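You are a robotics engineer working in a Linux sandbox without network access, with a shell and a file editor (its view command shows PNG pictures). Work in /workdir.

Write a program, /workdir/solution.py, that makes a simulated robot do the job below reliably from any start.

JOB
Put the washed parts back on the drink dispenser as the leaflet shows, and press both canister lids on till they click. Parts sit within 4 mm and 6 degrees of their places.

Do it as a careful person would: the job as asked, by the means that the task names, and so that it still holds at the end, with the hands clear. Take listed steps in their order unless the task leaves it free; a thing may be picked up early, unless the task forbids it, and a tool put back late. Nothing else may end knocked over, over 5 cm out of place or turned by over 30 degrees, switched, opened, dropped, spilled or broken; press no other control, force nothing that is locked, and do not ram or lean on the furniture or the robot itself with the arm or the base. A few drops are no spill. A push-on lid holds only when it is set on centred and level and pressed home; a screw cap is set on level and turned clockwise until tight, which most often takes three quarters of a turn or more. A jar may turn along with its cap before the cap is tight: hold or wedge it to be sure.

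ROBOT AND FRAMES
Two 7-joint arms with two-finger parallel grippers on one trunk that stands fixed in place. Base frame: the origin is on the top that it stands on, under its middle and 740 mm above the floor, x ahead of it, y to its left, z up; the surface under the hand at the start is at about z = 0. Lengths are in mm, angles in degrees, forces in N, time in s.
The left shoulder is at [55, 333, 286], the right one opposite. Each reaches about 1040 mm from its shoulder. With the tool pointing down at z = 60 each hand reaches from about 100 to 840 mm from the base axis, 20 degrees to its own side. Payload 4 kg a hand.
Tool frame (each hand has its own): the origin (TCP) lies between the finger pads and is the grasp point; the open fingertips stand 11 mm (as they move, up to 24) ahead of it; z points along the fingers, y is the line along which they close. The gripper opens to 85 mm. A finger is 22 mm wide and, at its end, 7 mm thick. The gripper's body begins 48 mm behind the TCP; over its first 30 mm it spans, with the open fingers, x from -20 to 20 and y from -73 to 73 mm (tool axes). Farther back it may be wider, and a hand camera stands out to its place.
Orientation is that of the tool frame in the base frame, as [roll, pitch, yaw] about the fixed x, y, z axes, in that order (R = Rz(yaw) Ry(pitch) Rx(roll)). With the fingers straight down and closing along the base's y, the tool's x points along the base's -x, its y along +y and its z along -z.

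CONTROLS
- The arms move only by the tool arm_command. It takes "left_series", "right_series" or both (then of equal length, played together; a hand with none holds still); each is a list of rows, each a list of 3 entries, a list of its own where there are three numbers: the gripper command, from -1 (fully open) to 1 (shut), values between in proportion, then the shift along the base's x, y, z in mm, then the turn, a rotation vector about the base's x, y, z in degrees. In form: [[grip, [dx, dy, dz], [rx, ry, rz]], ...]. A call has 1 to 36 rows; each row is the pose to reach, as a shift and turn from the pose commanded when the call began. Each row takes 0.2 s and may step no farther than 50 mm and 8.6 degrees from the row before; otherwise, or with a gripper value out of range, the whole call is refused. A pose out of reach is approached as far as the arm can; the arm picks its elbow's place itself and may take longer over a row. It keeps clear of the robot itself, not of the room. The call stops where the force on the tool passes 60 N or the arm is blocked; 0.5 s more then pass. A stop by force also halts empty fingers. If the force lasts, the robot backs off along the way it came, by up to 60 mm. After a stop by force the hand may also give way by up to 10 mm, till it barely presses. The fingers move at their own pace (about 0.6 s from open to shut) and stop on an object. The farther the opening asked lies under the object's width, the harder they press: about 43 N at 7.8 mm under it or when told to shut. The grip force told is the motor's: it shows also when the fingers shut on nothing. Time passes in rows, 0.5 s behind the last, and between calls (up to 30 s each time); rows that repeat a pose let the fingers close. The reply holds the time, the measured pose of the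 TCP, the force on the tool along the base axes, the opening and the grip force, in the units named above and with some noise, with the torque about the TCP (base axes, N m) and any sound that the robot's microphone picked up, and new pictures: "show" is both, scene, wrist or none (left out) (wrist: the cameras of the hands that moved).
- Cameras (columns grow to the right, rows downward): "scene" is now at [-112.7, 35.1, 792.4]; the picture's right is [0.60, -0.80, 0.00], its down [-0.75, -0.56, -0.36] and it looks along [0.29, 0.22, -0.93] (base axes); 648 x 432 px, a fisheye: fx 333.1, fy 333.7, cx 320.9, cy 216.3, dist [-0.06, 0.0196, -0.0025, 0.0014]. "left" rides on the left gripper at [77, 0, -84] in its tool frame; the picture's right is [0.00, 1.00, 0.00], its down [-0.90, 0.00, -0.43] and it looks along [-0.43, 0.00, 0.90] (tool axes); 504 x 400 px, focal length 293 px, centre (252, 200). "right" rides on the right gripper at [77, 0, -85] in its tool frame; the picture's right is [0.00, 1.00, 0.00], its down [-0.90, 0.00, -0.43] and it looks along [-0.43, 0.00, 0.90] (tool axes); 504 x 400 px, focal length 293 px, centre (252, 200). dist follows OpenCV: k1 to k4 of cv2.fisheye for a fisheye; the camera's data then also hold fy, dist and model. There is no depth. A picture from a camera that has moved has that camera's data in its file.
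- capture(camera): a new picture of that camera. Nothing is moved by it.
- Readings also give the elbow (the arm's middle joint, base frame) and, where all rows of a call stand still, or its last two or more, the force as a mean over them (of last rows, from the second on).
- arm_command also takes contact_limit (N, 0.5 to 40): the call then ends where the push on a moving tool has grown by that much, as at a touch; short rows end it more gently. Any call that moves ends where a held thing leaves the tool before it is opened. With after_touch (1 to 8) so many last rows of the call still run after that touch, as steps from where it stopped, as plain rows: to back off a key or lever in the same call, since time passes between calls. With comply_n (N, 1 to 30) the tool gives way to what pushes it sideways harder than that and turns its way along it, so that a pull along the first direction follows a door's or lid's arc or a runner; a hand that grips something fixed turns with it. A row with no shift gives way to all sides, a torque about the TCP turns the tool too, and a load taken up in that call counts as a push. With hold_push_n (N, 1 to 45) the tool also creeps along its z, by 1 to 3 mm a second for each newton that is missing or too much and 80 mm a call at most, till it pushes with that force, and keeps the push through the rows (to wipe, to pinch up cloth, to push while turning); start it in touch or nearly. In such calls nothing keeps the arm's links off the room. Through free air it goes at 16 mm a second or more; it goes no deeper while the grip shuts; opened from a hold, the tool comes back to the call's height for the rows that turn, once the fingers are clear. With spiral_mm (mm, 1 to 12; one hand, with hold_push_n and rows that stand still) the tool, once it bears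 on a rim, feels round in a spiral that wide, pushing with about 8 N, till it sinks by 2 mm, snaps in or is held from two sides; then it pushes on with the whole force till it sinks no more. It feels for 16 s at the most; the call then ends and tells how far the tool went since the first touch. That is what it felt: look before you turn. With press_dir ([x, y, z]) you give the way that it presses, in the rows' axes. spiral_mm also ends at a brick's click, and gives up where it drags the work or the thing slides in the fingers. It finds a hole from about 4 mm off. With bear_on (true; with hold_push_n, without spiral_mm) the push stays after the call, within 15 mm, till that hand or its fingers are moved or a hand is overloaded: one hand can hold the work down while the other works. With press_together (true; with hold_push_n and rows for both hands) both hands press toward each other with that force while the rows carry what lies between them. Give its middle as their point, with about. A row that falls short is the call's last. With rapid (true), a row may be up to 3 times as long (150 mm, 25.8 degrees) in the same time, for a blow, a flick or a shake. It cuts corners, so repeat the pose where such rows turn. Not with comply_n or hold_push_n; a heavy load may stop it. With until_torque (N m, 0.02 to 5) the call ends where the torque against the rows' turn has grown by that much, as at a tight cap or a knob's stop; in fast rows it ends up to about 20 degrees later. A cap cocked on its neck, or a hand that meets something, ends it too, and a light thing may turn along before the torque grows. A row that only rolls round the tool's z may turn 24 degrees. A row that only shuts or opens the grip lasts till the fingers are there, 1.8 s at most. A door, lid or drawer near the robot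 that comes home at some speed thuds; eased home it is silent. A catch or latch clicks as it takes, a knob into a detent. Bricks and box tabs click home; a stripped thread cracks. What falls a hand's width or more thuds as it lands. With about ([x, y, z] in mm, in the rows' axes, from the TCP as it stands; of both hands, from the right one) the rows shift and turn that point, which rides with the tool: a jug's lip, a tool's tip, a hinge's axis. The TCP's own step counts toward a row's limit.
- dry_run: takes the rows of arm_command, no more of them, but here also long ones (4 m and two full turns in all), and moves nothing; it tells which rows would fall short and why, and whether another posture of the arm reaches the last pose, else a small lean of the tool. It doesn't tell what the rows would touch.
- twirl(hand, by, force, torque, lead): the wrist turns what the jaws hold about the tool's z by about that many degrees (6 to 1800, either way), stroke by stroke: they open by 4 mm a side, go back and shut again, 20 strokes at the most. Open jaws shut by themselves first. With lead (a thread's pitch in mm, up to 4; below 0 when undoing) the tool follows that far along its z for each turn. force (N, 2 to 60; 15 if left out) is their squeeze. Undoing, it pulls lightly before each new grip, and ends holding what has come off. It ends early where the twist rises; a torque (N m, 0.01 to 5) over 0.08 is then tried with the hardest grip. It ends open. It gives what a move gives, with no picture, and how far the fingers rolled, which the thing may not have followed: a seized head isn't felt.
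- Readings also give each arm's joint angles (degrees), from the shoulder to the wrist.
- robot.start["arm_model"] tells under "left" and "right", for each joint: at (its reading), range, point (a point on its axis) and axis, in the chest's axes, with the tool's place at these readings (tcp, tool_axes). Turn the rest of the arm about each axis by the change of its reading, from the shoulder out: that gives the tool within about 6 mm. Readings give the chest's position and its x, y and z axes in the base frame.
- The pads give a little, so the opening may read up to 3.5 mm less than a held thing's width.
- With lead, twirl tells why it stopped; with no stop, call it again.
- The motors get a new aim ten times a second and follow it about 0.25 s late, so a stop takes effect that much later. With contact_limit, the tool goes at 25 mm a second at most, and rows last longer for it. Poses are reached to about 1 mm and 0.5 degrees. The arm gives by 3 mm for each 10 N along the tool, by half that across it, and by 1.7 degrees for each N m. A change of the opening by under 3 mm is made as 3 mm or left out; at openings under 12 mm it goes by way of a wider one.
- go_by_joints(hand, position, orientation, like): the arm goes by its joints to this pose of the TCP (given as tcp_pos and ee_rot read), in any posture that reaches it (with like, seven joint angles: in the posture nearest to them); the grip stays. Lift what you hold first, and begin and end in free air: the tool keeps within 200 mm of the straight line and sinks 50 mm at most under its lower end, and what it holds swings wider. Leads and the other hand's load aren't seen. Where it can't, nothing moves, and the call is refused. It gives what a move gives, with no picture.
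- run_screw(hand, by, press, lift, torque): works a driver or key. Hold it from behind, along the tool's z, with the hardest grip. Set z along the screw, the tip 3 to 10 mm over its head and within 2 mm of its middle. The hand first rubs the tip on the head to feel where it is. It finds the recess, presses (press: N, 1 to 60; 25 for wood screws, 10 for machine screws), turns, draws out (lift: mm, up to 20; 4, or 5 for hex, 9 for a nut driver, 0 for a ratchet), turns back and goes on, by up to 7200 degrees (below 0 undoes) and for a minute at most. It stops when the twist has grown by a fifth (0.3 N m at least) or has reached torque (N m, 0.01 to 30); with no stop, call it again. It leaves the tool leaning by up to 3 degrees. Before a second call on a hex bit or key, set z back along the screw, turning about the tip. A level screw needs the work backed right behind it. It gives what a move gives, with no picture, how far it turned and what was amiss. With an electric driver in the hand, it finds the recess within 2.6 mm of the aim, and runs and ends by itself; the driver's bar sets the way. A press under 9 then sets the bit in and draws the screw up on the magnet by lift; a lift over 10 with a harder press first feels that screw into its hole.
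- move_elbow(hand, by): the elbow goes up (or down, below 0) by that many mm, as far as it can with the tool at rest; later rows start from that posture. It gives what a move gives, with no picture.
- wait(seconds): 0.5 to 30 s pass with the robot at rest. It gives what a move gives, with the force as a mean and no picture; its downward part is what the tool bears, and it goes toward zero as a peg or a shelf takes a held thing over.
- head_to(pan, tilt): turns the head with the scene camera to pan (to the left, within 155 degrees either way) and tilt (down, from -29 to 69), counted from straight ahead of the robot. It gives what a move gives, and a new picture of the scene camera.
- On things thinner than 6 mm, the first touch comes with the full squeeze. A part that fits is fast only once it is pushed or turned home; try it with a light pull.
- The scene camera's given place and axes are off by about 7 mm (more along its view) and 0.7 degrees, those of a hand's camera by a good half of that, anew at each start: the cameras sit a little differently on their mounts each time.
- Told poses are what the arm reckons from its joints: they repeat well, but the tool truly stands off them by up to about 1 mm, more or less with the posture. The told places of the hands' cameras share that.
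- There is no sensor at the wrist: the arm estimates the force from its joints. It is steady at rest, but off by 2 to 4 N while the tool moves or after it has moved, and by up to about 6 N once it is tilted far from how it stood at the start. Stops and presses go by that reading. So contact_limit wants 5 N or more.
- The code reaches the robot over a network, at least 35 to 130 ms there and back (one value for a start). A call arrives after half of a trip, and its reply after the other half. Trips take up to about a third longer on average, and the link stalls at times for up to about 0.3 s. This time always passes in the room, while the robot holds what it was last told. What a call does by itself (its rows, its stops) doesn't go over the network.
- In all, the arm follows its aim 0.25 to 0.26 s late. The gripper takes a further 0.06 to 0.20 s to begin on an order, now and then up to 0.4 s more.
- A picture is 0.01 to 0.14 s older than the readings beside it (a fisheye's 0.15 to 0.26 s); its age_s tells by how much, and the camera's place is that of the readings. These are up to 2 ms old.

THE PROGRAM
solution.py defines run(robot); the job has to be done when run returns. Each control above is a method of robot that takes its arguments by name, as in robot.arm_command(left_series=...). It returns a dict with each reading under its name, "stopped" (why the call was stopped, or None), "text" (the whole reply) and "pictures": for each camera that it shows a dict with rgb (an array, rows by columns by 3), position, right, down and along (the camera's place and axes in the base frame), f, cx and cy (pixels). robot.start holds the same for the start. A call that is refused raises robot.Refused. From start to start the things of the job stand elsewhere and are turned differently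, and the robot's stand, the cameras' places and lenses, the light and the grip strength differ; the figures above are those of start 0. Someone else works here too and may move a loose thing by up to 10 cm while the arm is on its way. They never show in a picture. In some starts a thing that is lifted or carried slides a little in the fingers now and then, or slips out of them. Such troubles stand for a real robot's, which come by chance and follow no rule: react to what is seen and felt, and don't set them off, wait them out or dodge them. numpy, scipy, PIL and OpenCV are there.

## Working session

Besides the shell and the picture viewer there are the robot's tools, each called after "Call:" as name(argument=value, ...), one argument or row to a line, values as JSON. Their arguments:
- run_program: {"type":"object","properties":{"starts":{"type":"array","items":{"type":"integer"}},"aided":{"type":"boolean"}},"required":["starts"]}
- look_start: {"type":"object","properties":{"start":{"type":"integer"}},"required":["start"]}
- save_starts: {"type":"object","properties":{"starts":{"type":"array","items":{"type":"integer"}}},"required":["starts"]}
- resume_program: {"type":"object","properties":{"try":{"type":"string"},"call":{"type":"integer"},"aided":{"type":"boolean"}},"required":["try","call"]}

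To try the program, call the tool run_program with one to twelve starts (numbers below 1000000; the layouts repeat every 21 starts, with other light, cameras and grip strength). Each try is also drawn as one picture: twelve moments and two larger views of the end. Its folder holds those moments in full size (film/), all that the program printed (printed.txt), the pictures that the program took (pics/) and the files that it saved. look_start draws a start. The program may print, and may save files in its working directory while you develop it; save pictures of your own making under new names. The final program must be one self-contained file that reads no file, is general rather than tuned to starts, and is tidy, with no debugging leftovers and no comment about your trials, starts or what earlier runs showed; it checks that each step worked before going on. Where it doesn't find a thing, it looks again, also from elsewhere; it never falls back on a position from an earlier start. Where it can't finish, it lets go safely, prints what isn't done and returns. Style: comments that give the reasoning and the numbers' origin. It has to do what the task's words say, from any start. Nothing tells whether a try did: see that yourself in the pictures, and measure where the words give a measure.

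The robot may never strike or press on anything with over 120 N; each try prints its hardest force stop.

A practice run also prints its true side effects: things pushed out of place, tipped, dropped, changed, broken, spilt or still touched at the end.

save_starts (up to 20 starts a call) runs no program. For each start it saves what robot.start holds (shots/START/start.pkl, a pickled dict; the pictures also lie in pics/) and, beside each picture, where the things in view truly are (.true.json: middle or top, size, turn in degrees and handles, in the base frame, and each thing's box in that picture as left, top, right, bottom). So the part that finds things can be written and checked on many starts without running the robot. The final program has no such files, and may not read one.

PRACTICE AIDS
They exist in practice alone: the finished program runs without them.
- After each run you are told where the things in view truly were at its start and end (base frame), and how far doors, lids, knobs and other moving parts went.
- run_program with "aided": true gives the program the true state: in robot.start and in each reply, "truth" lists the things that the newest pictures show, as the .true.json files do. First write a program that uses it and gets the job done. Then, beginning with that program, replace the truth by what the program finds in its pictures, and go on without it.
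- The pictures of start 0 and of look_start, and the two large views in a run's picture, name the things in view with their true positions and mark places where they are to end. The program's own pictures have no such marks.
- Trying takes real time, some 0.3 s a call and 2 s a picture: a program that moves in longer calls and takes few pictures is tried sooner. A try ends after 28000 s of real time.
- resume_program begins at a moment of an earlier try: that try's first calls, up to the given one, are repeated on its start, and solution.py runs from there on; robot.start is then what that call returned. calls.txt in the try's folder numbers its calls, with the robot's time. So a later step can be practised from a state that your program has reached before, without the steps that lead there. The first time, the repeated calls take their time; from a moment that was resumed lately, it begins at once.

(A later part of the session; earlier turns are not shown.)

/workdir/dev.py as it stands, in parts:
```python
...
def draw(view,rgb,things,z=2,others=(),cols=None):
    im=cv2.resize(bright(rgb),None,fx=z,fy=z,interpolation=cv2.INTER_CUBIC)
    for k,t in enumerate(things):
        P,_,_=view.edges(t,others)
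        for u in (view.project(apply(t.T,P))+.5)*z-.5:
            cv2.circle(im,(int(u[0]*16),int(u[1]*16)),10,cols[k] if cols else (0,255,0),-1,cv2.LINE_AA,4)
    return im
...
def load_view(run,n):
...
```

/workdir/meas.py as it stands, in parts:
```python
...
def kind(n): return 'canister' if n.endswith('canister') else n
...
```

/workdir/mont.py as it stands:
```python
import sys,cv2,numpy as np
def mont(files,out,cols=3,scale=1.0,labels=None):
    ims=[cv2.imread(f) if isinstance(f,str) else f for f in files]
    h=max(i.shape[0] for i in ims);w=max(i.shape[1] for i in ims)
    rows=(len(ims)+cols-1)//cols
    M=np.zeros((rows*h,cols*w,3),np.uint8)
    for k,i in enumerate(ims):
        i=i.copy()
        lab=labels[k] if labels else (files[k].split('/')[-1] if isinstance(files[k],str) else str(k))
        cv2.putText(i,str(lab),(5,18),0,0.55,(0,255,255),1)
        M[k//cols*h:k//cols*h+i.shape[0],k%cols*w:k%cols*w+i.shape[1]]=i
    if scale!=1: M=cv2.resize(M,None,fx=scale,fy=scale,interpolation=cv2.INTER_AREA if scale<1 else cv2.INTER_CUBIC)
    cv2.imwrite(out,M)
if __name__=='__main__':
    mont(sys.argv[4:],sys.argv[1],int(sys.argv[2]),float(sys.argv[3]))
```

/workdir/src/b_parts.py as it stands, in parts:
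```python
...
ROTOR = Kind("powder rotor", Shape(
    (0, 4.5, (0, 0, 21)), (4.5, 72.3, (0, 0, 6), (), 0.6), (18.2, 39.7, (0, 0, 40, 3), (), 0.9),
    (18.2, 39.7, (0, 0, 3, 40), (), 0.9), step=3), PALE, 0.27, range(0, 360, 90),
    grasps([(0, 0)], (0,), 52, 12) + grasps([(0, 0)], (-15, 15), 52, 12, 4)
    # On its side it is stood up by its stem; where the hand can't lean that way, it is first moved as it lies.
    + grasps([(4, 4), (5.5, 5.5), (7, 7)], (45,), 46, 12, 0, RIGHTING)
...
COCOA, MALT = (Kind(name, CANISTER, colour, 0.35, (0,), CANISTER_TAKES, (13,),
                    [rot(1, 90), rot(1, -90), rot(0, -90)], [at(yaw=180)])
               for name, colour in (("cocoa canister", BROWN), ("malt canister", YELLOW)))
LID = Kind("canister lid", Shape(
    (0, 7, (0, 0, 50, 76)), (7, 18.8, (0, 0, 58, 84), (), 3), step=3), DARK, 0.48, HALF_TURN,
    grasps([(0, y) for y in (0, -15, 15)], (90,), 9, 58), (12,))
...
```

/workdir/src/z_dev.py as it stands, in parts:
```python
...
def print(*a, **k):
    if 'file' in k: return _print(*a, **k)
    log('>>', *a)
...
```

```bash
cd /workdir; ls runs/044_start210/pics | grep png | tr '\n' ' '; sed -n 1,200p dev.py | head -80; cat /tmp/z_dev_clean.py | head -90
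```

```text
000_left.png 000_right.png 000_scene.png 005_left.png 008_right.png 011_left.png 018_right.png 022_right.png 025_right.png 027_right.png 036_right.png 040_right.png 044_right.png 048_right.png 050_right.png 053_right.png 059_right.png 061_right.png 063_right.png 065_right.png 068_right.png 070_right.png 072_right.png 075_right.png 079_right.png 084_right.png 086_right.png 088_right.png 096_right.png 098_right.png 102_right.png 105_right.png 110_right.png 112_right.png 114_right.png 122_right.png 125_right.png 126_right.png 129_right.png 134_right.png 138_right.png 140_right.png 143_right.png 148_right.png 151_right.png 155_right.png 158_right.png 160_right.png 162_right.png 168_right.png 170_right.png 173_right.png 176_right.png 184_left.png 186_left.png 188_left.png 194_left.png 196_left.png 198_left.png 201_left.png 206_left.png 208_left.png 210_left.png 216_left.png 218_left.png 221_left.png 224_left.png 227_left.png 232_left.png 234_left.png 236_left.png 242_left.png 244_left.png 246_left.png 249_left.png 254_left.png 257_left.png 259_left.png 265_left.png 267_left.png 269_left.png 272_left.png 277_left.png 279_left.png 281_left.png 286_left.png 289_left.png 291_left.png 294_left.png 298_left.png 300_left.png 302_left.png 309_left.png 311_left.png 314_left.png 317_left.png 321_left.png 323_left.png 325_left.png 334_left.png 337_left.png 341_right.png 345_left.png 347_right.png 349_left.png 352_left.png 354_right.png 356_left.png 358_right.png 360_right.png 362_left.png 366_right.png 369_left.png 372_left.png 375_right.png 377_left.png 380_left.png 384_right.png 387_right.png 389_right.png 391_left.png 396_left.png 400_left.png 402_right.png 408_left.png 410_left.png 413_left.png 417_left.png 421_left.png 426_left.png 428_left.png 430_left.png 435_left.png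 437_left.png 439_left.png 441_left.png 444_left.png 446_left.png 448_left.png 451_left.png 454_right.png 457_left.png 459_right.png 461_left.png 464_left.png 466_right.png 469_left.png 472_right.png 474_right.png 477_right.png 479_left.png 481_left.png 484_right.png 487_left.png 489_left.png 492_right.png 496_left.png 498_right.png 500_left.png 503_right.png 506_right.png 508_left.png 511_left.png 515_right.png import sys,re,pickle,json,glob,time,os
exec(''.join(open(f).read() for f in sorted(glob.glob('/workdir/src/[a-y]_*.py'))))
from mont import mont
np.set_printoptions(precision=1,suppress=True,linewidth=200)
def bright(rgb,g=0.7):
    a=rgb[...,::-1].astype(float); return np.clip((a/np.percentile(a,99.5))**g*255,0,255).astype(np.uint8)
def draw(view,rgb,things,z=2,others=(),cols=None):
    im=cv2.resize(bright(rgb),None,fx=z,fy=z,interpolation=cv2.INTER_CUBIC)
    for k,t in enumerate(things):
        P,_,_=view.edges(t,others)
        for u in (view.project(apply(t.T,P))+.5)*z-.5:
            cv2.circle(im,(int(u[0]*16),int(u[1]*16)),10,cols[k] if cols else (0,255,0),-1,cv2.LINE_AA,4)
    return im
def balls_of(r,arms):
    B=[HEAD_POST]
    for s,a in arms.items():
        T,C=a.forward(np.array(r[s+'_joint angles'])); H=hand_balls(r[s+'_gripper_width'])
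        B+=[a.column,np.c_[C,a.LINK_RADII],np.c_[apply(T,H[:,:3]),H[:,3]]]
    return np.concatenate(B)
KINDS={k.name:k for k in (PAN,GRID,BRIDGE,FUNNEL,HOOD,ROTOR,COCOA,MALT,LID,LEAFLET)}; KINDS['drink dispenser']=DISPENSER
def true_thing(t):
    k=KINDS.get(t['name'])
    if k is None: return None
    T=at(*t['centre'][:2],t['foot_top_z'][0] if 'foot_top_z' in t else 0,t['yaw'])
    if k in (COCOA,MALT): T=T@at(0,27)
    if k is LEAFLET: T=T@EASEL
    return Thing(k,T)
LAY=pickle.load(open('/workdir/layouts.pkl','rb'))
def layout(n):
    out=[]
    for t in map(true_thing,LAY[n%21]):
        if t and not any(u.kind is t.kind and norm(u.T[:3,3]-t.T[:3,3])<20 for u in out): out.append(t)
    return out
KINDS['dispenser']=DISPENSER
def load_view(run,n):
    d=pickle.load(open(sorted(glob.glob(f'/workdir/runs/{run}*/v{n:03d}.pkl'),key=len)[0],'rb')); m=Mount(); m.T=d['mount']
    v=View(d['picture'],d.get('told',told_pose(d['picture'])),m,d['balls'],[pads(*d['fingers'])] if d.get('fingers') else []); v.side=d['side']; v.rgb=d['picture']['rgb']; v.truth=d['truth']; v.things=[]
    for name,T,seat in d['things']: t=Thing(KINDS[name],T); t.seat=seat; v.things.append(t)
    v.held=None
    for side,q,tool,w,load in d['hands']:
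        if side==d['side']:
            v.tool=tool; v.q=q; v.width=w
            if load: v.held=Thing(KINDS[load[0]],tool@load[1])
    return v
def load_state(run,n):
    """A Body-like state from a saved view."""
    f=sorted(glob.glob(f'/workdir/runs/{run}*/v{n:03d}.pkl'),key=len)[0]; d=pickle.load(open(f,'rb')); st=pickle.load(open(os.path.dirname(f)+'/start.pkl','rb'))
    b=Body(type('R',(),dict(start=st))); b.room.floor=0; b.scout=Scout(b)
    for name,T,seat in d['things']: t=Thing(KINDS[name],T); t.seat=seat; b.room.things.append(t)
    b.room.dispenser=b.room.things[0]
    for h,(side,q,tool,w,load) in zip(b.hands,d['hands']):
        h.q,h.tool,h.width=q,tool,w
        if load: h.load=Thing(KINDS[load[0]],load[1]); h.grasped=w
    return b
DPOS={0:(270,300),20:(270,300),2:(270,350),13:(270,350),17:(270,350),4:(270,600),7:(270,600),12:(270,500),3:(320,650),8:(320,650),11:(320,650),16:(320,650),19:(320,550),15:(320,450),5:(320,350),6:(320,350),9:(320,350),14:(320,350),18:(320,300),10:(320,250)}
def true_D(n): return Thing(DISPENSER,at(450,-80) if n%21==1 else at(*DPOS[n%21],0,-90))
import pickle, time, os
np.set_printoptions(precision=1, suppress=True, linewidth=200)
LOG = open('log.txt', 'w')
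def log(*a): LOG.write(' '.join(map(str, a)).replace('np.float64', '').replace('array', '').replace('([', '[').replace('])', ']') + '\n'); LOG.flush()
class Spy:
    def __init__(s, robot):
        s._r = robot; s.start = robot.start; s.Refused = robot.Refused; s.n = 0; s.truth = robot.start.get('truth'); s.t0 = time.time()
    def __getattr__(s, name):
        def call(**k):
            short = {a: (f'{len(v)} rows to {v[-1][0]:.2f} {np.array(v[-1][1])} {np.array(v[-1][2])}' if a.endswith('series') else np.array(v) if isinstance(v, list) else v) for a, v in k.items() if a != 'show'}
            try: r = getattr(s._r, name)(**k)
            except s.Refused as e:
                log('  REFUSED', name, short, e); raise
            s.n += 1
            h = k.get('hand') or ('left' if 'left_series' in k else 'right' if 'right_series' in k else None)
            log(f'  #{s.n} {time.time()-s.t0:.0f}s t={r.get("time")}', name, *[f'{a}={v}' for a, v in short.items()], *(['->', np.array(r[h + '_tcp_pos']), 'q', np.array(r[h + '_joint angles']).round(), 'w', r[h + '_gripper_width'], 'F', np.array(r[h + '_wrist_force'])] if h else []), r.get('stopped') or '', *re.findall('heard:.*', r['text']))
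            if r.get('pictures'): s.truth = r.get('truth')
            s.last = r
            return r
        return call
_view = Body.view
NV = [0]
def view(self, picture, hand=None):
    v = _view(self, picture, hand); v.n = NV[0]; NV[0] += 1
    side = [hand.side if hand else 'scene']
    pickle.dump(dict(picture=picture, told=v.told, side=side[0], mount=v.mount.T, balls=v.balls, fingers=hand and (hand.width, v.fingers[0].T), truth=self.robot.truth, things=[(t.kind.name, t.T, t.seat) for t in self.room.things],
                     grasp=hand and hand.grasp and tuple(hand.grasp), hands=[(h.side, h.q, h.tool, h.width, h.load and (h.load.kind.name, h.load.T)) for h in self.hands]), open(f'v{v.n:03d}.pkl', 'wb'))
    log('  view', v.n, side[0], v.eye)
    return v
Body.view = view
_print = print
def print(*a, **k):
    if 'file' in k: return _print(*a, **k)
    log('>>', *a)
def true_pose(t):
    T = at(*t['centre'][:2], t.get('foot_top_z', [0])[0], t['yaw'])
    return T @ at(0, 27) if t['name'] in ('cocoa canister', 'malt canister') else T
def versus(robot, thing, T=None):
    T = thing.T if T is None else T
    c = [t for t in robot.truth or [] if t['name'].endswith(thing.kind.name)]
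    if not c: return None
    t = min(c, key=lambda t: norm(true_pose(t)[:3, 3] - T[:3, 3]))
    return difference(thing.kind.nearest_turn(true_pose(t), T), T)[[0, 1, 2, 5]], t['tilt']
def wrap(cls, name, after):
    f = getattr(cls, name)
    def g(self, *a, **k):
        t0 = time.time(); r = f(self, *a, **k); after(self, r, time.time() - t0, *a); return r
    setattr(cls, name, g)
wrap(Scout, 'leaflet_in', lambda s, r, dt, *a: log('leaflet', r[0], r[1] and r[1].T[:3, 3]))
wrap(Scout, 'sightings', lambda s, r, dt, *a: log(f'sightings {dt:.1f}s', [(t.kind.name.split()[-1], round(float(w), 1), t.T[:2, 3].round().tolist()) for w, t in r]))
wrap(Scout, 'find_all', lambda s, r, dt: log('FOUND', *[f'\n   {t.kind.name} {t.T[:3, 3]} {yaw_of(t.T):.1f}' for t in s.room.things], *[difference(np.eye(4), h.mount.T).round(2).tolist() for h in s.body.hands]))
wrap(Scout, 'refresh', lambda s, r, dt, v, t=None: t and log(f'refresh {dt:.1f}s', r, t.kind.name, t.T[:3, 3], np.array(v.support(t, s.room.things)).round(2).tolist(), versus(s.body.robot, t)))
wrap(Job, 'plan', lambda s, r, dt, *a: r and log(f'PLAN {dt:.1f}s', r and (r.hand.side, r.thing.kind.name, round(float(r.cost)), r.grasp.tool[:3, 3], r.grasp.tool[:3, 2].round(2).tolist(), r.take.joints[0], r.put.joints[0])))
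wrap(Job, 'preview', lambda s, r, dt, p, b: log('preview', *[(t.kind.name.split()[-1], (versus(s.body.robot, t) or [0])[0]) for t in b]))
wrap(Job, 'measure', lambda s, r, dt, h, b=(): log(f'measure {dt:.1f}s in hand', inv(h.load.T)[:3, 3], Rotation.from_matrix(h.load.T[:3, :3]).as_euler('zxy', degrees=True), 'err', versus(s.body.robot, h.load, h.tool @ h.load.T), *[(t.kind.name.split()[-1], (versus(s.body.robot, t) or [0])[0]) for t in b]))
wrap(Job, 'inspect', lambda s, r, dt, h, t, seat: log('inspected', t.kind.name, difference(seat, inv(s.room.dispenser.T) @ t.T)))
wrap(Job, 'lower', lambda s, r, dt, *a: r or log('>> lower failed'))
_run = run
def run(robot):
    pickle.dump(robot.start, open('start.pkl', 'wb'))
    _run(Spy(robot))
wrap(Scout, 'fallen_in', lambda s, r, dt, *a: log(f'fallen {dt:.1f}s', round(float(r[0]), 2), r[1] and (r[1].T[:3, 3], r[1].T[:3, 2].round(2).tolist(), versus(s.body.robot, r[1]))))
DROPS = {}
_take = Job.take
def take(self, plan):
    _take(self, plan)
    how = DROPS.pop(plan.thing.kind.name, None)
    if how:
        b, h = self.body, plan.hand
        if how == 'mid':
            path = self.room.route(h, plan.put.joints[-1], whole=False)
            b.travel(h, path[0] if len(path) > 1 else (h.q + path[0]) / 2)
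        if how == 'put': b.travel(h, plan.put.joints[-1])
        if isinstance(how, tuple):
            T = h.tool @ pose(rot(how[0], how[1]))
            low = min(apply(T @ h.load.T, h.load.shape.hull)[:, 2].min(), (apply(T, hand_balls(85)[:, :3])[:, 2] - hand_balls(85)[:, 3]).min())
            b.glide(h, [T, shifted(T, (0, 0, min(0, how[2] - low)))], contact_limit=8)
        log('>> FORCED DROP', how, h.tool[:3, 3])
        b.grip(h, h.grasped + 12); b.grip(h, 0)
Job.take = take
```

```bash
cd /workdir; python3 - <<'E'
from dev import *
ims=[];L=[]
for n in (99,100,101,102,128,132):
    v=load_view('044_start210',n); ims.append(draw(v,v.rgb,[t for t in v.things if t.kind in (COCOA,MALT,ROTOR)],z=1,others=v.things)); L.append(n)
    print(n,[(t['name'],t['centre'],t['tilt']) for t in v.truth if 'rotor' in t['name'] or 'canister' in t['name']])
    print('   ',[(t.kind.name,t.T[:3,3].round()) for t in v.things if t.kind in (COCOA,MALT,ROTOR,LID)])
mont(ims,'v/m.png',3,1.0,L)
E
```

```text
99 [('cocoa canister', [299.0, 346.0, 210.0], 0), ('powder rotor', [349.0, 664.0, 37.0], 0), ('malt canister', [299.0, 255.0, 210.0], 0), ('powder rotor', [351.0, 366.0, 292.0], 0), ('canister lid', [165.0, 101.0, 10.0], 0), ('canister lid', [189.0, -250.0, 10.0], 0)]
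    [('canister lid', array([165., 101.,  -0.])), ('canister lid', array([ 190., -250.,   -0.])), ('powder rotor', array([348., 664.,  -0.])), ('cocoa canister', array([326., 346., 165.])), ('malt canister', array([326., 255., 165.]))]
100 [('cocoa canister', [299.0, 346.0, 210.0], 0), ('powder rotor', [349.0, 664.0, 37.0], 0), ('malt canister', [299.0, 255.0, 210.0], 0), ('powder rotor', [351.0, 366.0, 292.0], 0), ('canister lid', [165.0, 101.0, 10.0], 0), ('canister lid', [189.0, -250.0, 10.0], 0)]
    [('canister lid', array([165., 101.,  -0.])), ('canister lid', array([ 190., -250.,   -0.])), ('powder rotor', array([348., 664.,  -0.])), ('cocoa canister', array([326., 346., 165.])), ('malt canister', array([326., 255., 165.]))]
101 [('cocoa canister', [299.0, 346.0, 210.0], 0), ('powder rotor', [349.0, 664.0, 37.0], 0), ('malt canister', [299.0, 255.0, 210.0], 0), ('powder rotor', [351.0, 366.0, 292.0], 0), ('canister lid', [165.0, 101.0, 10.0], 0), ('canister lid', [189.0, -250.0, 10.0], 0)]
    [('canister lid', array([165., 101.,  -0.])), ('canister lid', array([ 190., -250.,   -0.])), ('powder rotor', array([348., 665.,  -0.])), ('cocoa canister', array([326., 346., 165.])), ('malt canister', array([326., 255., 165.]))]
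102 [('cocoa canister', [299.0, 346.0, 210.0], 0), ('powder rotor', [349.0, 664.0, 37.0], 0), ('malt canister', [299.0, 255.0, 210.0], 0), ('powder rotor', [351.0, 366.0, 292.0], 0), ('canister lid', [165.0, 101.0, 10.0], 0), ('canister lid', [189.0, -250.0, 10.0], 0)]
    [('canister lid', array([166., 101.,  -0.])), ('canister lid', array([ 189., -250.,   -0.])), ('powder rotor', array([348., 665.,  -0.])), ('cocoa canister', array([326., 346., 165.])), ('malt canister', array([326., 255., 165.]))]
128 [('cocoa canister', [299.0, 346.0, 210.0], 0), ('powder rotor', [349.0, 664.0, 37.0], 0), ('malt canister', [299.0, 255.0, 210.0], 0), ('powder rotor', [351.0, 366.0, 292.0], 0), ('canister lid', [165.0, 101.0, 10.0], 0), ('canister lid', [189.0, -250.0, 10.0], 0)]
    [('canister lid', array([166., 101.,  -0.])), ('canister lid', array([ 189., -250.,   -0.])), ('powder rotor', array([347., 664.,  -0.])), ('cocoa canister', array([326., 346., 165.])), ('malt canister', array([326., 255., 165.]))]
132 [('cocoa canister', [372.0, 848.0, 29.0], 90), ('powder rotor', [324.0, 346.0, 320.0], 0), ('malt canister', [299.0, 255.0, 210.0], 0), ('powder rotor', [244.0, 451.0, 16.0], 99), ('canister lid', [165.0, 101.0, 10.0], 0), ('canister lid', [189.0, -250.0, 10.0], 0)]
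    [('canister lid', array([166., 101.,  -0.])), ('canister lid', array([ 189., -250.,   -0.])), ('cocoa canister', array([325., 346., 165.])), ('malt canister', array([325., 255., 165.]))]
```

View /workdir/v/m.png

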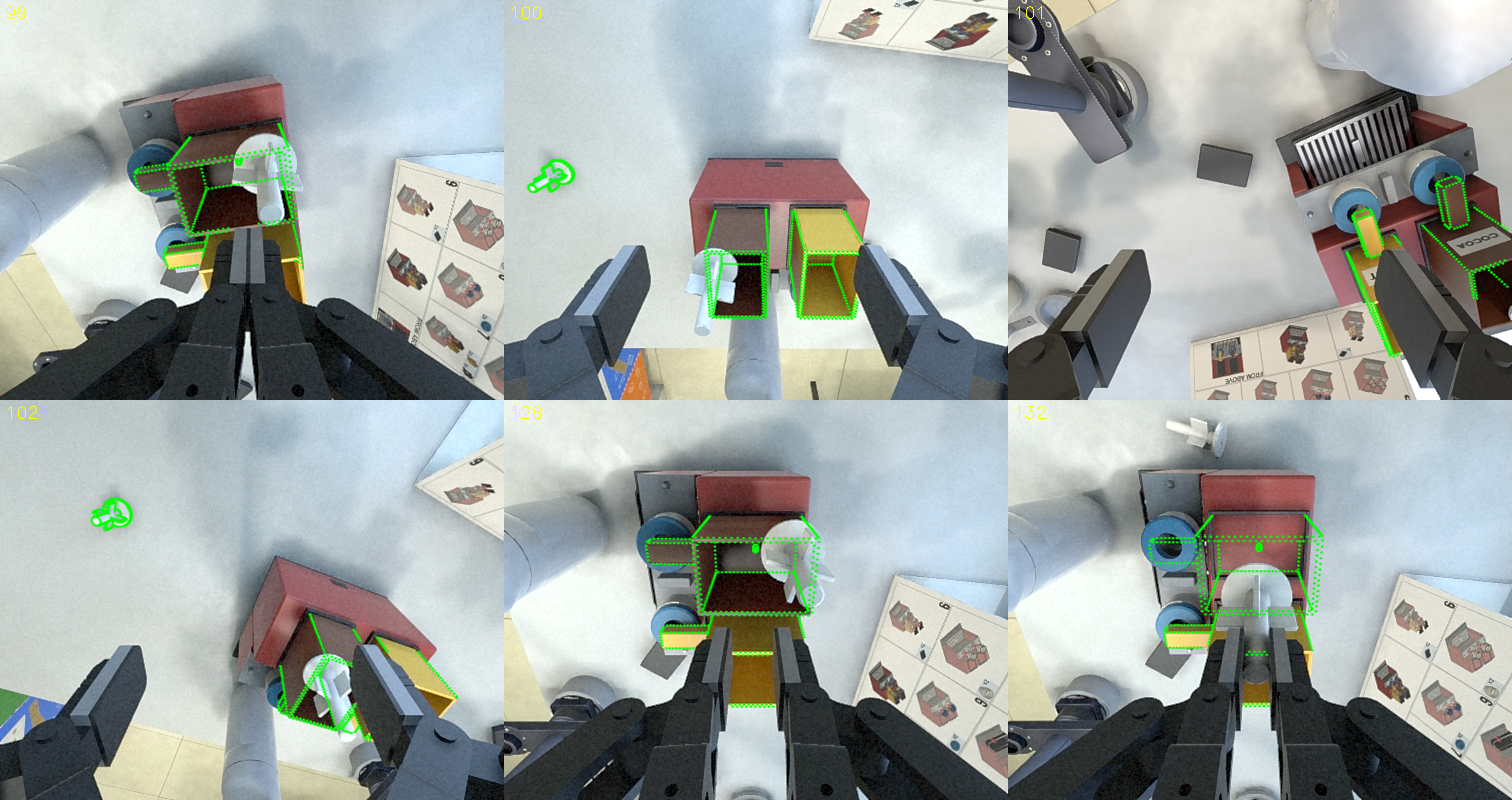

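```bash
cd /workdir; cat src/b_parts.py; sed -n 95,199p src/a_geom.py
```

```text
# ---------------------------------------------------------------------------------- the gripper and the parts

OPEN = 85.0
HALF_TURN, ANY_TURN = (0, 180), range(0, 360, 15)  # the turns that leave a part looking the same
DOWN = np.diag([-1.0, 1, -1])  # the tool with its fingers straight down, closing along y


def fingertip(width):
    """How far the fingertips stand ahead of the TCP: they ride on 57.5 mm links, 11 ahead when open."""
    return np.sqrt(57.5 ** 2 - (width / 2 - 5.7) ** 2) - 33


def hand_balls(width):
    """Balls (x, y, z, radius) that fill the hand, in the tool frame, at an opening."""
    tip, half = fingertip(width), width / 2
    crank = np.radians(46 * (1 - width / OPEN))  # the linkage's outer crank swings 46 degrees in all
    knuckle = np.array([30.6 + 32 * np.cos(crank - 0.19), -83.5 + 32 * np.sin(crank - 0.19)])
    elbow = np.array([half + 22, tip - 51])
    finger = [(x, half + 3.5, tip - 3.5, 3.5) for x in (-8, 0, 8)]
    finger += [(x, half + r, tip - back, r) for back, r, xs in
               ((12, 6.5, (-5, 5)), (22, 9, (-3, 3)), (34, 12.5, (0,)), (47, 11, (-9, 9))) for x in xs]
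    finger += [(x, *(elbow + share * (knuckle - elbow)), 11) for share in (0, 0.6, 1) for x in (-9, 9)]
    finger += [(0, 24, -70, 23)]
    half_body = [(x, 11, z, 8) for x in (-44, 72, 95) for z in (-90, -112)]  # cable block, camera
    half_body += [(59, 31, -152, 22)]  # sensor housing
    axis = [(0, 0, z, 42) for z in (-105, -140, -175, -210, -245, -280)] + [(55, 0, -152, 22), (50, 0, -110, 14)]
    one_side = np.array(finger + half_body, float)
    return np.concatenate([one_side, one_side * [1, -1, 1, 1], axis])


def reaching(width):
    """Openings on the way to a grasp: shut on the part, and with 8 mm to spare on each side."""
    return [width, float(np.clip(width + 16, 22, OPEN))]


def parting(width):
    """Openings at a seat: shut on the part, and just free of it (the jaws take no opening under 12)."""
    return [width, max(width + 6, 14)]


Grasp = namedtuple("Grasp", "tool width cost")
TILTS = (0, -12, 12, -24, 24, -36, 36, -48, 48)
FINE_TILTS = (*TILTS, -4, 4, -8, 8)  # between the tower and an arm's column, only a few degrees of lean are free
RIGHTING = (48, 60, 72, 84, 96)  # tilts that take a part from above when it lies on its side


def grasps(spots, yaws, low, width, cost=0, tilts=TILTS):
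    """Grasps in a part's frame, with the fingertips no lower than `low`.

    The hand may lean about its closing line; the pads (22 wide) then move over so that their lower
    corner still covers the spot. Upright grasps near the middle cost least.
    """
    found = []
    for (x, y), yaw, tilt in itertools.product(spots, yaws, tilts):
        R = rot(2, yaw) @ DOWN @ rot(1, tilt)
        tip = np.array([x + 11 * R[0, 2], y + 11 * R[1, 2], low + 11 * abs(R[2, 0])])
        along = abs(rot(2, yaw)[:2, 0] @ (x, y))
        found.append(Grasp(pose(R, tip - R[:, 2] * fingertip(width)), width, cost + abs(tilt) / 2 + along / 3))
    return found


def in_frame(T, takes):
    """Grasps that were laid out in another frame, which has pose T in the part's."""
    return [grasp._replace(tool=T @ grasp.tool) for grasp in takes]


class Kind:
    """What is known of a sort of thing: its solid, its colour, how it may be turned, and how it is taken."""

    def __init__(self, name, shape, colour=None, least=0.4, turns=(0,), takes=(), stages=(), sides=(), mistakes=()):
        self.name, self.shape, self.colour, self.least, self.stages = name, shape, colour, least, stages
        self.mistakes = mistakes  # moves that leave most of its edges where they were
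        self.turns, self.round = at(yaw=np.array(turns)), turns is ANY_TURN
        # Yaws to try in a search: close enough that no edge is more than 3 mm from one of them.
        step = np.degrees(6 / norm(shape.half[:2]))
        self.yaws = [0] if self.round else np.arange(0, 360 / len(turns), max(step, 3))
        # The ways in which it may come to rest after a fall: upright, or on one of some sides.
        self.rests = [self.resting(R) for R in (np.eye(3), *sides)]
        self.takes = [grasp for grasp in takes if shape.gap(grasp.tool, hand_balls(reaching(grasp.width)[1])) > 1]

    def resting(self, R):
        """The pose in which the part, turned by R, touches the counter."""
        return pose(R, (0, 0, -(self.shape.points @ R[2]).min()))

    def nearest_rest(self, T):
        return max(self.rests, key=lambda rest: ((T @ self.turns)[:, 2, :3] @ rest[2, :3]).max())

    def nearest_turn(self, goal, T):
        """Of the poses in which the part looks as it does at `goal`, the one nearest to pose T."""
        if self.round:
            return goal @ at(yaw=yaw_of(inv(goal) @ T))
        return min(goal @ self.turns, key=lambda turned: norm(difference(T, turned)[3:]))


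def mirrored(*prisms):
    """The prisms, and their mirror images in x."""
    return [Prism(z0, z1, (side * outline[0], *outline[1:]), [(side * x, *rest) for x, *rest in holes], rounding)
            for z0, z1, outline, holes, rounding in itertools.starmap(Prism, prisms) for side in (-1, 1)]


# Colours, as the range of lightness, redness and blueness (logarithms, against the counter's).
PALE = np.array([(-0.8, -0.14, -0.17), (0.7, 0.16, 0.22)])
DARK = np.array([(-2.0, -0.15, -0.15), (-0.45, 0.13, 0.25)])
BLUE = np.array([(-1.5, -1.2, 0.1), (0.3, -0.22, 0.8)])
BROWN = np.array([(-2.8, 0.12, -0.4), (-0.5, 0.7, 0)])
YELLOW = np.array([(-1.5, 0.1, -1.8), (0.2, 0.55, -0.42)])

# Sizes were measured on the parts' visible edges. Each frame has its origin under the middle of the
# part, and the axes that the part has on the dispenser: x to the right, y to the back. `stages` are the
# heights over its seat at which a part is about to enter something narrow, and is measured again.
DISPENSER = Kind("dispenser", Shape(
    (0, 12, (0, -1, 216, 216), (), 2.5), (12, 18, (0, -105, 174, 4), (), 0.8), (12, 165, (0, 55, 216, 104), (), 4),
    *mirrored((165, 173, (45, 55.5, 67, 93), [(45, 55.5, 61, 87)], 0.6), (12, 125, (98, -30.5, 20, 67), (), 1.5),
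              (125, 139, (98, -32.5, 2.3))), step=6))
PAN = Kind("drip pan", Shape(
    (0, 2.5, (0, 0, 172.6, 102), (), 2.5), (2.5, 24, (0, 0, 172.6, 102), [(0, 0, 167.6, 97)], 1.3),
    *mirrored((5, 15.3, (81, 0, 5.6, 97))), step=5), DARK, 0.42, HALF_TURN,
    grasps([(x, -49.7) for x in (0, -20, 20, -40, 40, -58, 58)], HALF_TURN, 8, 2.5)
    + grasps([(82, 0)], (90, -90), 6, 8, 30), (120, 12))
GRID = Kind("cup grid", Shape(
    (0, 4.8, (0, 0, 162, 91.6), [(11.15 * k, 0, 5.6, 80) for k in np.arange(-6.5, 7)]),
    (4.8, 21, (0, 0, 12, 36), (), 2.5), step=7), PALE, 0.45, HALF_TURN,
    grasps([(0, y) for y in (0, -2, 2, -3.5, 3.5, -5, 5, -7, 7, -10, 10)], (90,), 8, 12, 0, FINE_TILTS), (14,),
    mistakes=[at(11.15), at(-11.15)])
BRIDGE = Kind("bowl bridge", Shape(
    (0, 8, (0, 0, 216, 56), [(x, 0, r) for x, r in ((-45, 19.4), (45, 19.4), (-98, 3.5), (98, 3.5))], 0.8),
    (8, 26, (0, 0, 12, 36), (), 2)), PALE, 0.34, HALF_TURN,
    grasps([(0, y) for y in (0, -7, 7)], (90,), 11, 12), (20,))
FUNNEL = Kind("mixing funnel", Shape(
    (0, 20.3, (0, 0, 17), [(0, 0, 12.9)], 1), (20.3, 27, (0, 0, 27), [(0, 0, 12.9)], 3),
    (27, 46, (0, 0, 27), [(0, 0, 24)]), step=3), PALE, 0.3, ANY_TURN,
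    grasps([(0, 0)], (0,), 29, 54) + grasps([(0, 0)], (0,), 36, 54, 3) + grasps([(0, 0)], (0,), 24, 54, 0, RIGHTING),
    (25,), [rot(0, 90), rot(0, 66)])
HOOD = Kind("steam hood", Shape(
    (0, 7.6, (0, 0, 23), [(0, 0, 13)]), (7.6, 18, (0, 0, 27), [(0, 0, 13)]), (19.6, 20, (0, 0, 25.2), [(0, 0, 13)]),
    step=3), BLUE, 0.4, ANY_TURN,
    grasps([(0, 0)], (0,), 9, 54), (13,))
ROTOR = Kind("powder rotor", Shape(
    (0, 4.5, (0, 0, 21)), (4.5, 72.3, (0, 0, 6), (), 0.6), (18.2, 39.7, (0, 0, 40, 3), (), 0.9),
    (18.2, 39.7, (0, 0, 3, 40), (), 0.9), step=3), PALE, 0.27, range(0, 360, 90),
    grasps([(0, 0)], (0,), 52, 12) + grasps([(0, 0)], (-15, 15), 52, 12, 4)
    # On its side it is stood up by its stem; where the hand can't lean that way, it is first moved as it lies.
    + grasps([(4, 4), (5.5, 5.5), (7, 7)], (45,), 46, 12, 0, RIGHTING)
    + in_frame(pose(rot(2, -45) @ rot(0, -90), (0, 0, 36.2)),
               grasps([(0, -27)], (90, -90), -5.5, 12, 20) + grasps([(0, 0)], HALF_TURN, -3, 72.5, 30)),
    (90, 17), [rot(0, 100.5) @ rot(2, 45)])
CANISTER = Shape(
    (0, 5, (0, 0, 58, 84), (), 0.6), (5, 90, (0, 0, 58, 84), [(0, 0, 52, 78)], 0.6),
    (15, 30, (0, -69, 20, 54), (), 2), (5, 17, (0, 0, 2)))
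END_WALLS = np.array([(0, -40.5), (0, 40.5)])
CANISTER_TAKES = grasps([(0, y) for y in (-3, -20, 15)], (90, -90), 66, 58) + grasps(END_WALLS, HALF_TURN, 68, 3, 25)
# After a fall: on its back it is taken by its sides, and on a side by an end wall or by the spout.
CANISTER_TAKES += grasps([(0, -10)], (-90,), 45, 58, 0, RIGHTING)
for side, low, roll in ((-1, 73, 90), (-1, 78, -90), (1, 73, 90), (1, 78, -90)):
    CANISTER_TAKES += grasps(END_WALLS + (7 * side, 0), (90 + 90 * side,), low, 3, 30, RIGHTING)
    CANISTER_TAKES += [Grasp(pose(rot(1, -90 * side) @ rot(2, roll), (17 * side, -61, 22.5)), 15, 60)]
COCOA, MALT = (Kind(name, CANISTER, colour, 0.35, (0,), CANISTER_TAKES, (13,),
                    [rot(1, 90), rot(1, -90), rot(0, -90)], [at(yaw=180)])
               for name, colour in (("cocoa canister", BROWN), ("malt canister", YELLOW)))
LID = Kind("canister lid", Shape(
    (0, 7, (0, 0, 50, 76)), (7, 18.8, (0, 0, 58, 84), (), 3), step=3), DARK, 0.48, HALF_TURN,
    grasps([(0, y) for y in (0, -15, 15)], (90,), 9, 58), (12,))
# An A3 sheet that leans back on an easel; the solid's own z is the sheet's normal.
LEAFLET = Kind("leaflet", Shape((-3, 0, (0, 0, 420, 297)), step=10))
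EASEL = pose(rot(0, 63), (0, -28.5, 132.5))

# The leaflet's steps: each part with its seat in the dispenser's frame.
STEPS = [(PAN, at(0, -50, 12)), (GRID, at(0, -50, 27.5)), (BRIDGE, at(0, -32.5, 125)),
         (FUNNEL, at(-45, -32.5, 113)), (FUNNEL, at(45, -32.5, 113)),
         (HOOD, at(-45, -32.5, 151)), (HOOD, at(45, -32.5, 151)),
         (COCOA, at(-45, 55.5, 165)), (MALT, at(45, 55.5, 165)),
         (ROTOR, at(-45, 55.5, 170)), (ROTOR, at(45, 55.5, 170)),
         (LID, at(-45, 55.5, 248)), (LID, at(45, 55.5, 248))]
RESTS_ON = {GRID: [PAN], FUNNEL: [BRIDGE], HOOD: [FUNNEL], ROTOR: [COCOA, MALT], LID: [COCOA, MALT]}


class Thing:
    """One object: its kind and its pose (in the base frame, or in the tool frame while a hand holds it)."""

    def __init__(self, kind, T, seat=None):
        self.kind, self.shape, self.T = kind, kind.shape, T
        self.seat = seat  # its pose in the dispenser's frame, once it has been put there

    @property
    def loose(self):
        """Whether it stands upright on the counter."""
        return self.T[2, 3] < 1 and self.T[2, 2] > 0.9999

    def overlaps(self, other, margin=2):
        return any(a.shape.distance(apply(inv(a.T) @ b.T, b.shape.hull)).min() < margin
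                   for a, b in ((self, other), (other, self)))


def pads(width, tool):
    """The two finger pads as a thing."""
    tip = fingertip(width)
    boxes = [(tip - 37.5, tip - 2, (0, side * (width + 7) / 2, 22, 7)) for side in (-1, 1)]
    return Thing(Kind("pads", Shape(*boxes, step=2)), tool)



    def __init__(self, *prisms, step=4.0):
        self.prisms = [Prism(z0, z1, np.array(outline, float), [np.array(hole, float) for hole in holes], rounding)
                       for z0, z1, outline, holes, rounding in itertools.starmap(Prism, prisms)]
        self.step = step
        runs = [run for z0, z1, outline, holes, rounding in self.prisms for curve in (outline, *holes)
                for run in self._edge_runs(curve, z0, z1, rounding * (curve is outline))]
        points, tangents, rounding = (np.concatenate(part) for part in zip(*runs))
        # A true edge has solid in one or three of the four quadrants round it; seams have two or four.
        u = np.where(np.abs(tangents[:, 2:]) > 0.5, [1.0, 0, 0], [0, 0, 1.0])
        quadrants = np.array([(a * u, b * np.cross(tangents, u)) for a in (-1, 1) for b in (-1, 1)])
        solid = self.distance(points + 0.2 * quadrants.sum(1)) < 0
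        true = solid.sum(0) % 2 == 1
        self.points, self.tangents = points[true], tangents[true]
        self.rounding = (rounding * (solid.sum(0) == 1))[true, None]
        self.faces = -quadrants[solid.argmax(0), :, np.arange(len(points))][true]  # outward normals
        low, high = self.points.min(0), self.points.max(0)
        self.middle, self.half = (low + high) / 2, (high - low) / 2
        # A thinned set of the edge points stands for the part in collision checks.
        self.hull = self.points[np.unique(np.round(self.points / 16), axis=0, return_index=True)[1]]

    def _spread(self, length, trim=0, least=1):
        """Even shares of a length, with its ends left out."""
        count = max(least, round(length / self.step))
        return (trim + (np.arange(count) + 0.5) / count * (length - 2 * trim)) / length

    def _edge_runs(self, curve, z0, z1, rounding):
        if len(curve) == 3:
            turn = rot(2, 360 * self._spread(2 * np.pi * curve[2], least=10))
            return [(turn[..., 0] * curve[2] + [*curve[:2], z], turn[..., 1], np.full(len(turn), rounding))
                    for z in (z0, z1)]
        corners = curve[:2] + np.array([[-1, -1], [1, -1], [1, 1], [-1, 1]]) * curve[2:] / 2
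        runs = []
        for a, b in zip(corners, np.roll(corners, 1, 0)):
            for start, end in (((*a, z0), (*b, z0)), ((*a, z1), (*b, z1)), ((*a, z0), (*a, z1))):
                way = np.subtract(end, start)
                along = self._spread(norm(way), min(rounding, norm(way) / 2))[:, None]
                runs.append((start + along * way, np.ones_like(along) * way / norm(way), np.full(len(along), rounding)))
        return runs

    def distance(self, points):
        nearest = np.inf
        for z0, z1, outline, holes, _ in self.prisms:
            flat = outline_distance(outline, points)
            for hole in holes:
                flat = np.maximum(flat, -outline_distance(hole, points))
            rise = np.abs(points[..., 2] - (z0 + z1) / 2) - (z1 - z0) / 2
            nearest = np.minimum(nearest, corner_distance(flat, rise))
        return nearest

    def gap(self, T, balls):
        """The least gap to some balls (x, y, z, radius) whose frame has one pose or many."""
        return (self.distance(apply(T, balls[:, :3])) - balls[:, 3]).min()

    def hides(self, points, eye, grow=-0.12):
        """Whether the solid, grown by a margin, lies between each point and the eye."""
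        ray = eye - points
        ray[np.abs(ray) < 1e-9] = 1e-9
        hidden = np.zeros(len(points), bool)
        for z0, z1, outline, holes, _ in self.prisms:
            a, b = (z0 - grow - points[:, 2]) / ray[:, 2], (z1 + grow - points[:, 2]) / ray[:, 2]
            enter, leave = np.maximum(np.minimum(a, b), 0), np.minimum(np.maximum(a, b), 1)
            p, d = points[:, :2] - outline[:2], ray[:, :2]
            if len(outline) == 3:
                square = (d * d).sum(1)
                mid = -(p * d).sum(1) / square
                half = np.sqrt(np.maximum(mid ** 2 - ((p * p).sum(1) - (outline[2] + grow) ** 2) / square, 0))
                enter, leave = np.maximum(enter, mid - half), np.minimum(leave, mid + half)
            else:
                a, b = (-outline[2:] / 2 - grow - p) / d, (outline[2:] / 2 + grow - p) / d
                enter = np.maximum(enter, np.minimum(a, b).max(1))
                leave = np.minimum(leave, np.maximum(a, b).min(1))
            hit = np.flatnonzero(leave > enter)
            for hole in holes:
                ends = points[hit] + np.stack([enter[hit], leave[hit]])[..., None] * ray[hit]
                hit = hit[outline_distance(hole, ends).max(0) > -grow]
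            hidden[hit] = True
        return hidden

    def edges(self, eye):
        """Points and tangents of the edges, and of the outlines of round sides, that show from the eye.

        A rounded edge shows where the line of sight grazes it. Seen from the front it is only a soft
        change of shade, so its tangents are made short, which makes them count for less.
        """
        facing = (self.faces * (eye - self.points)[:, None]).sum(2)
        soft = (facing > 0).all(1, keepdims=True)
        normal = (np.where(soft, 1, np.abs(facing[:, ::-1]) + 1e-9)[..., None] * self.faces).sum(1)
        inward = self.rounding * (normal / norm(normal, axis=1, keepdims=True) - self.faces.sum(1))
        points, tangents = [self.points], [self.tangents / (1 + soft * self.rounding)]
        for z0, z1, outline, _, rounding in self.prisms:
            if len(outline) == 3:
                dx, dy = eye[:2] - outline[:2]
                z = z0 + self._spread(z1 - z0, rounding) * (z1 - z0)
                for side in (-1, 1):
                    angle = np.arctan2(dy, dx) + side * np.arccos(outline[2] / max(outline[2], np.hypot(dx, dy)))
                    xy = outline[:2] + outline[2] * np.array([np.cos(angle), np.sin(angle)])
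                    points.append(np.c_[np.tile(xy, (len(z), 1)), z])
                    tangents.append(np.tile([0, 0, 1.0], (len(z), 1)))
        points, tangents = np.concatenate(points), np.concatenate(tangents)
        shown = ~self.hides(points, eye)
        points[:len(inward)] += inward
        return points[shown], tangents[shown]
```

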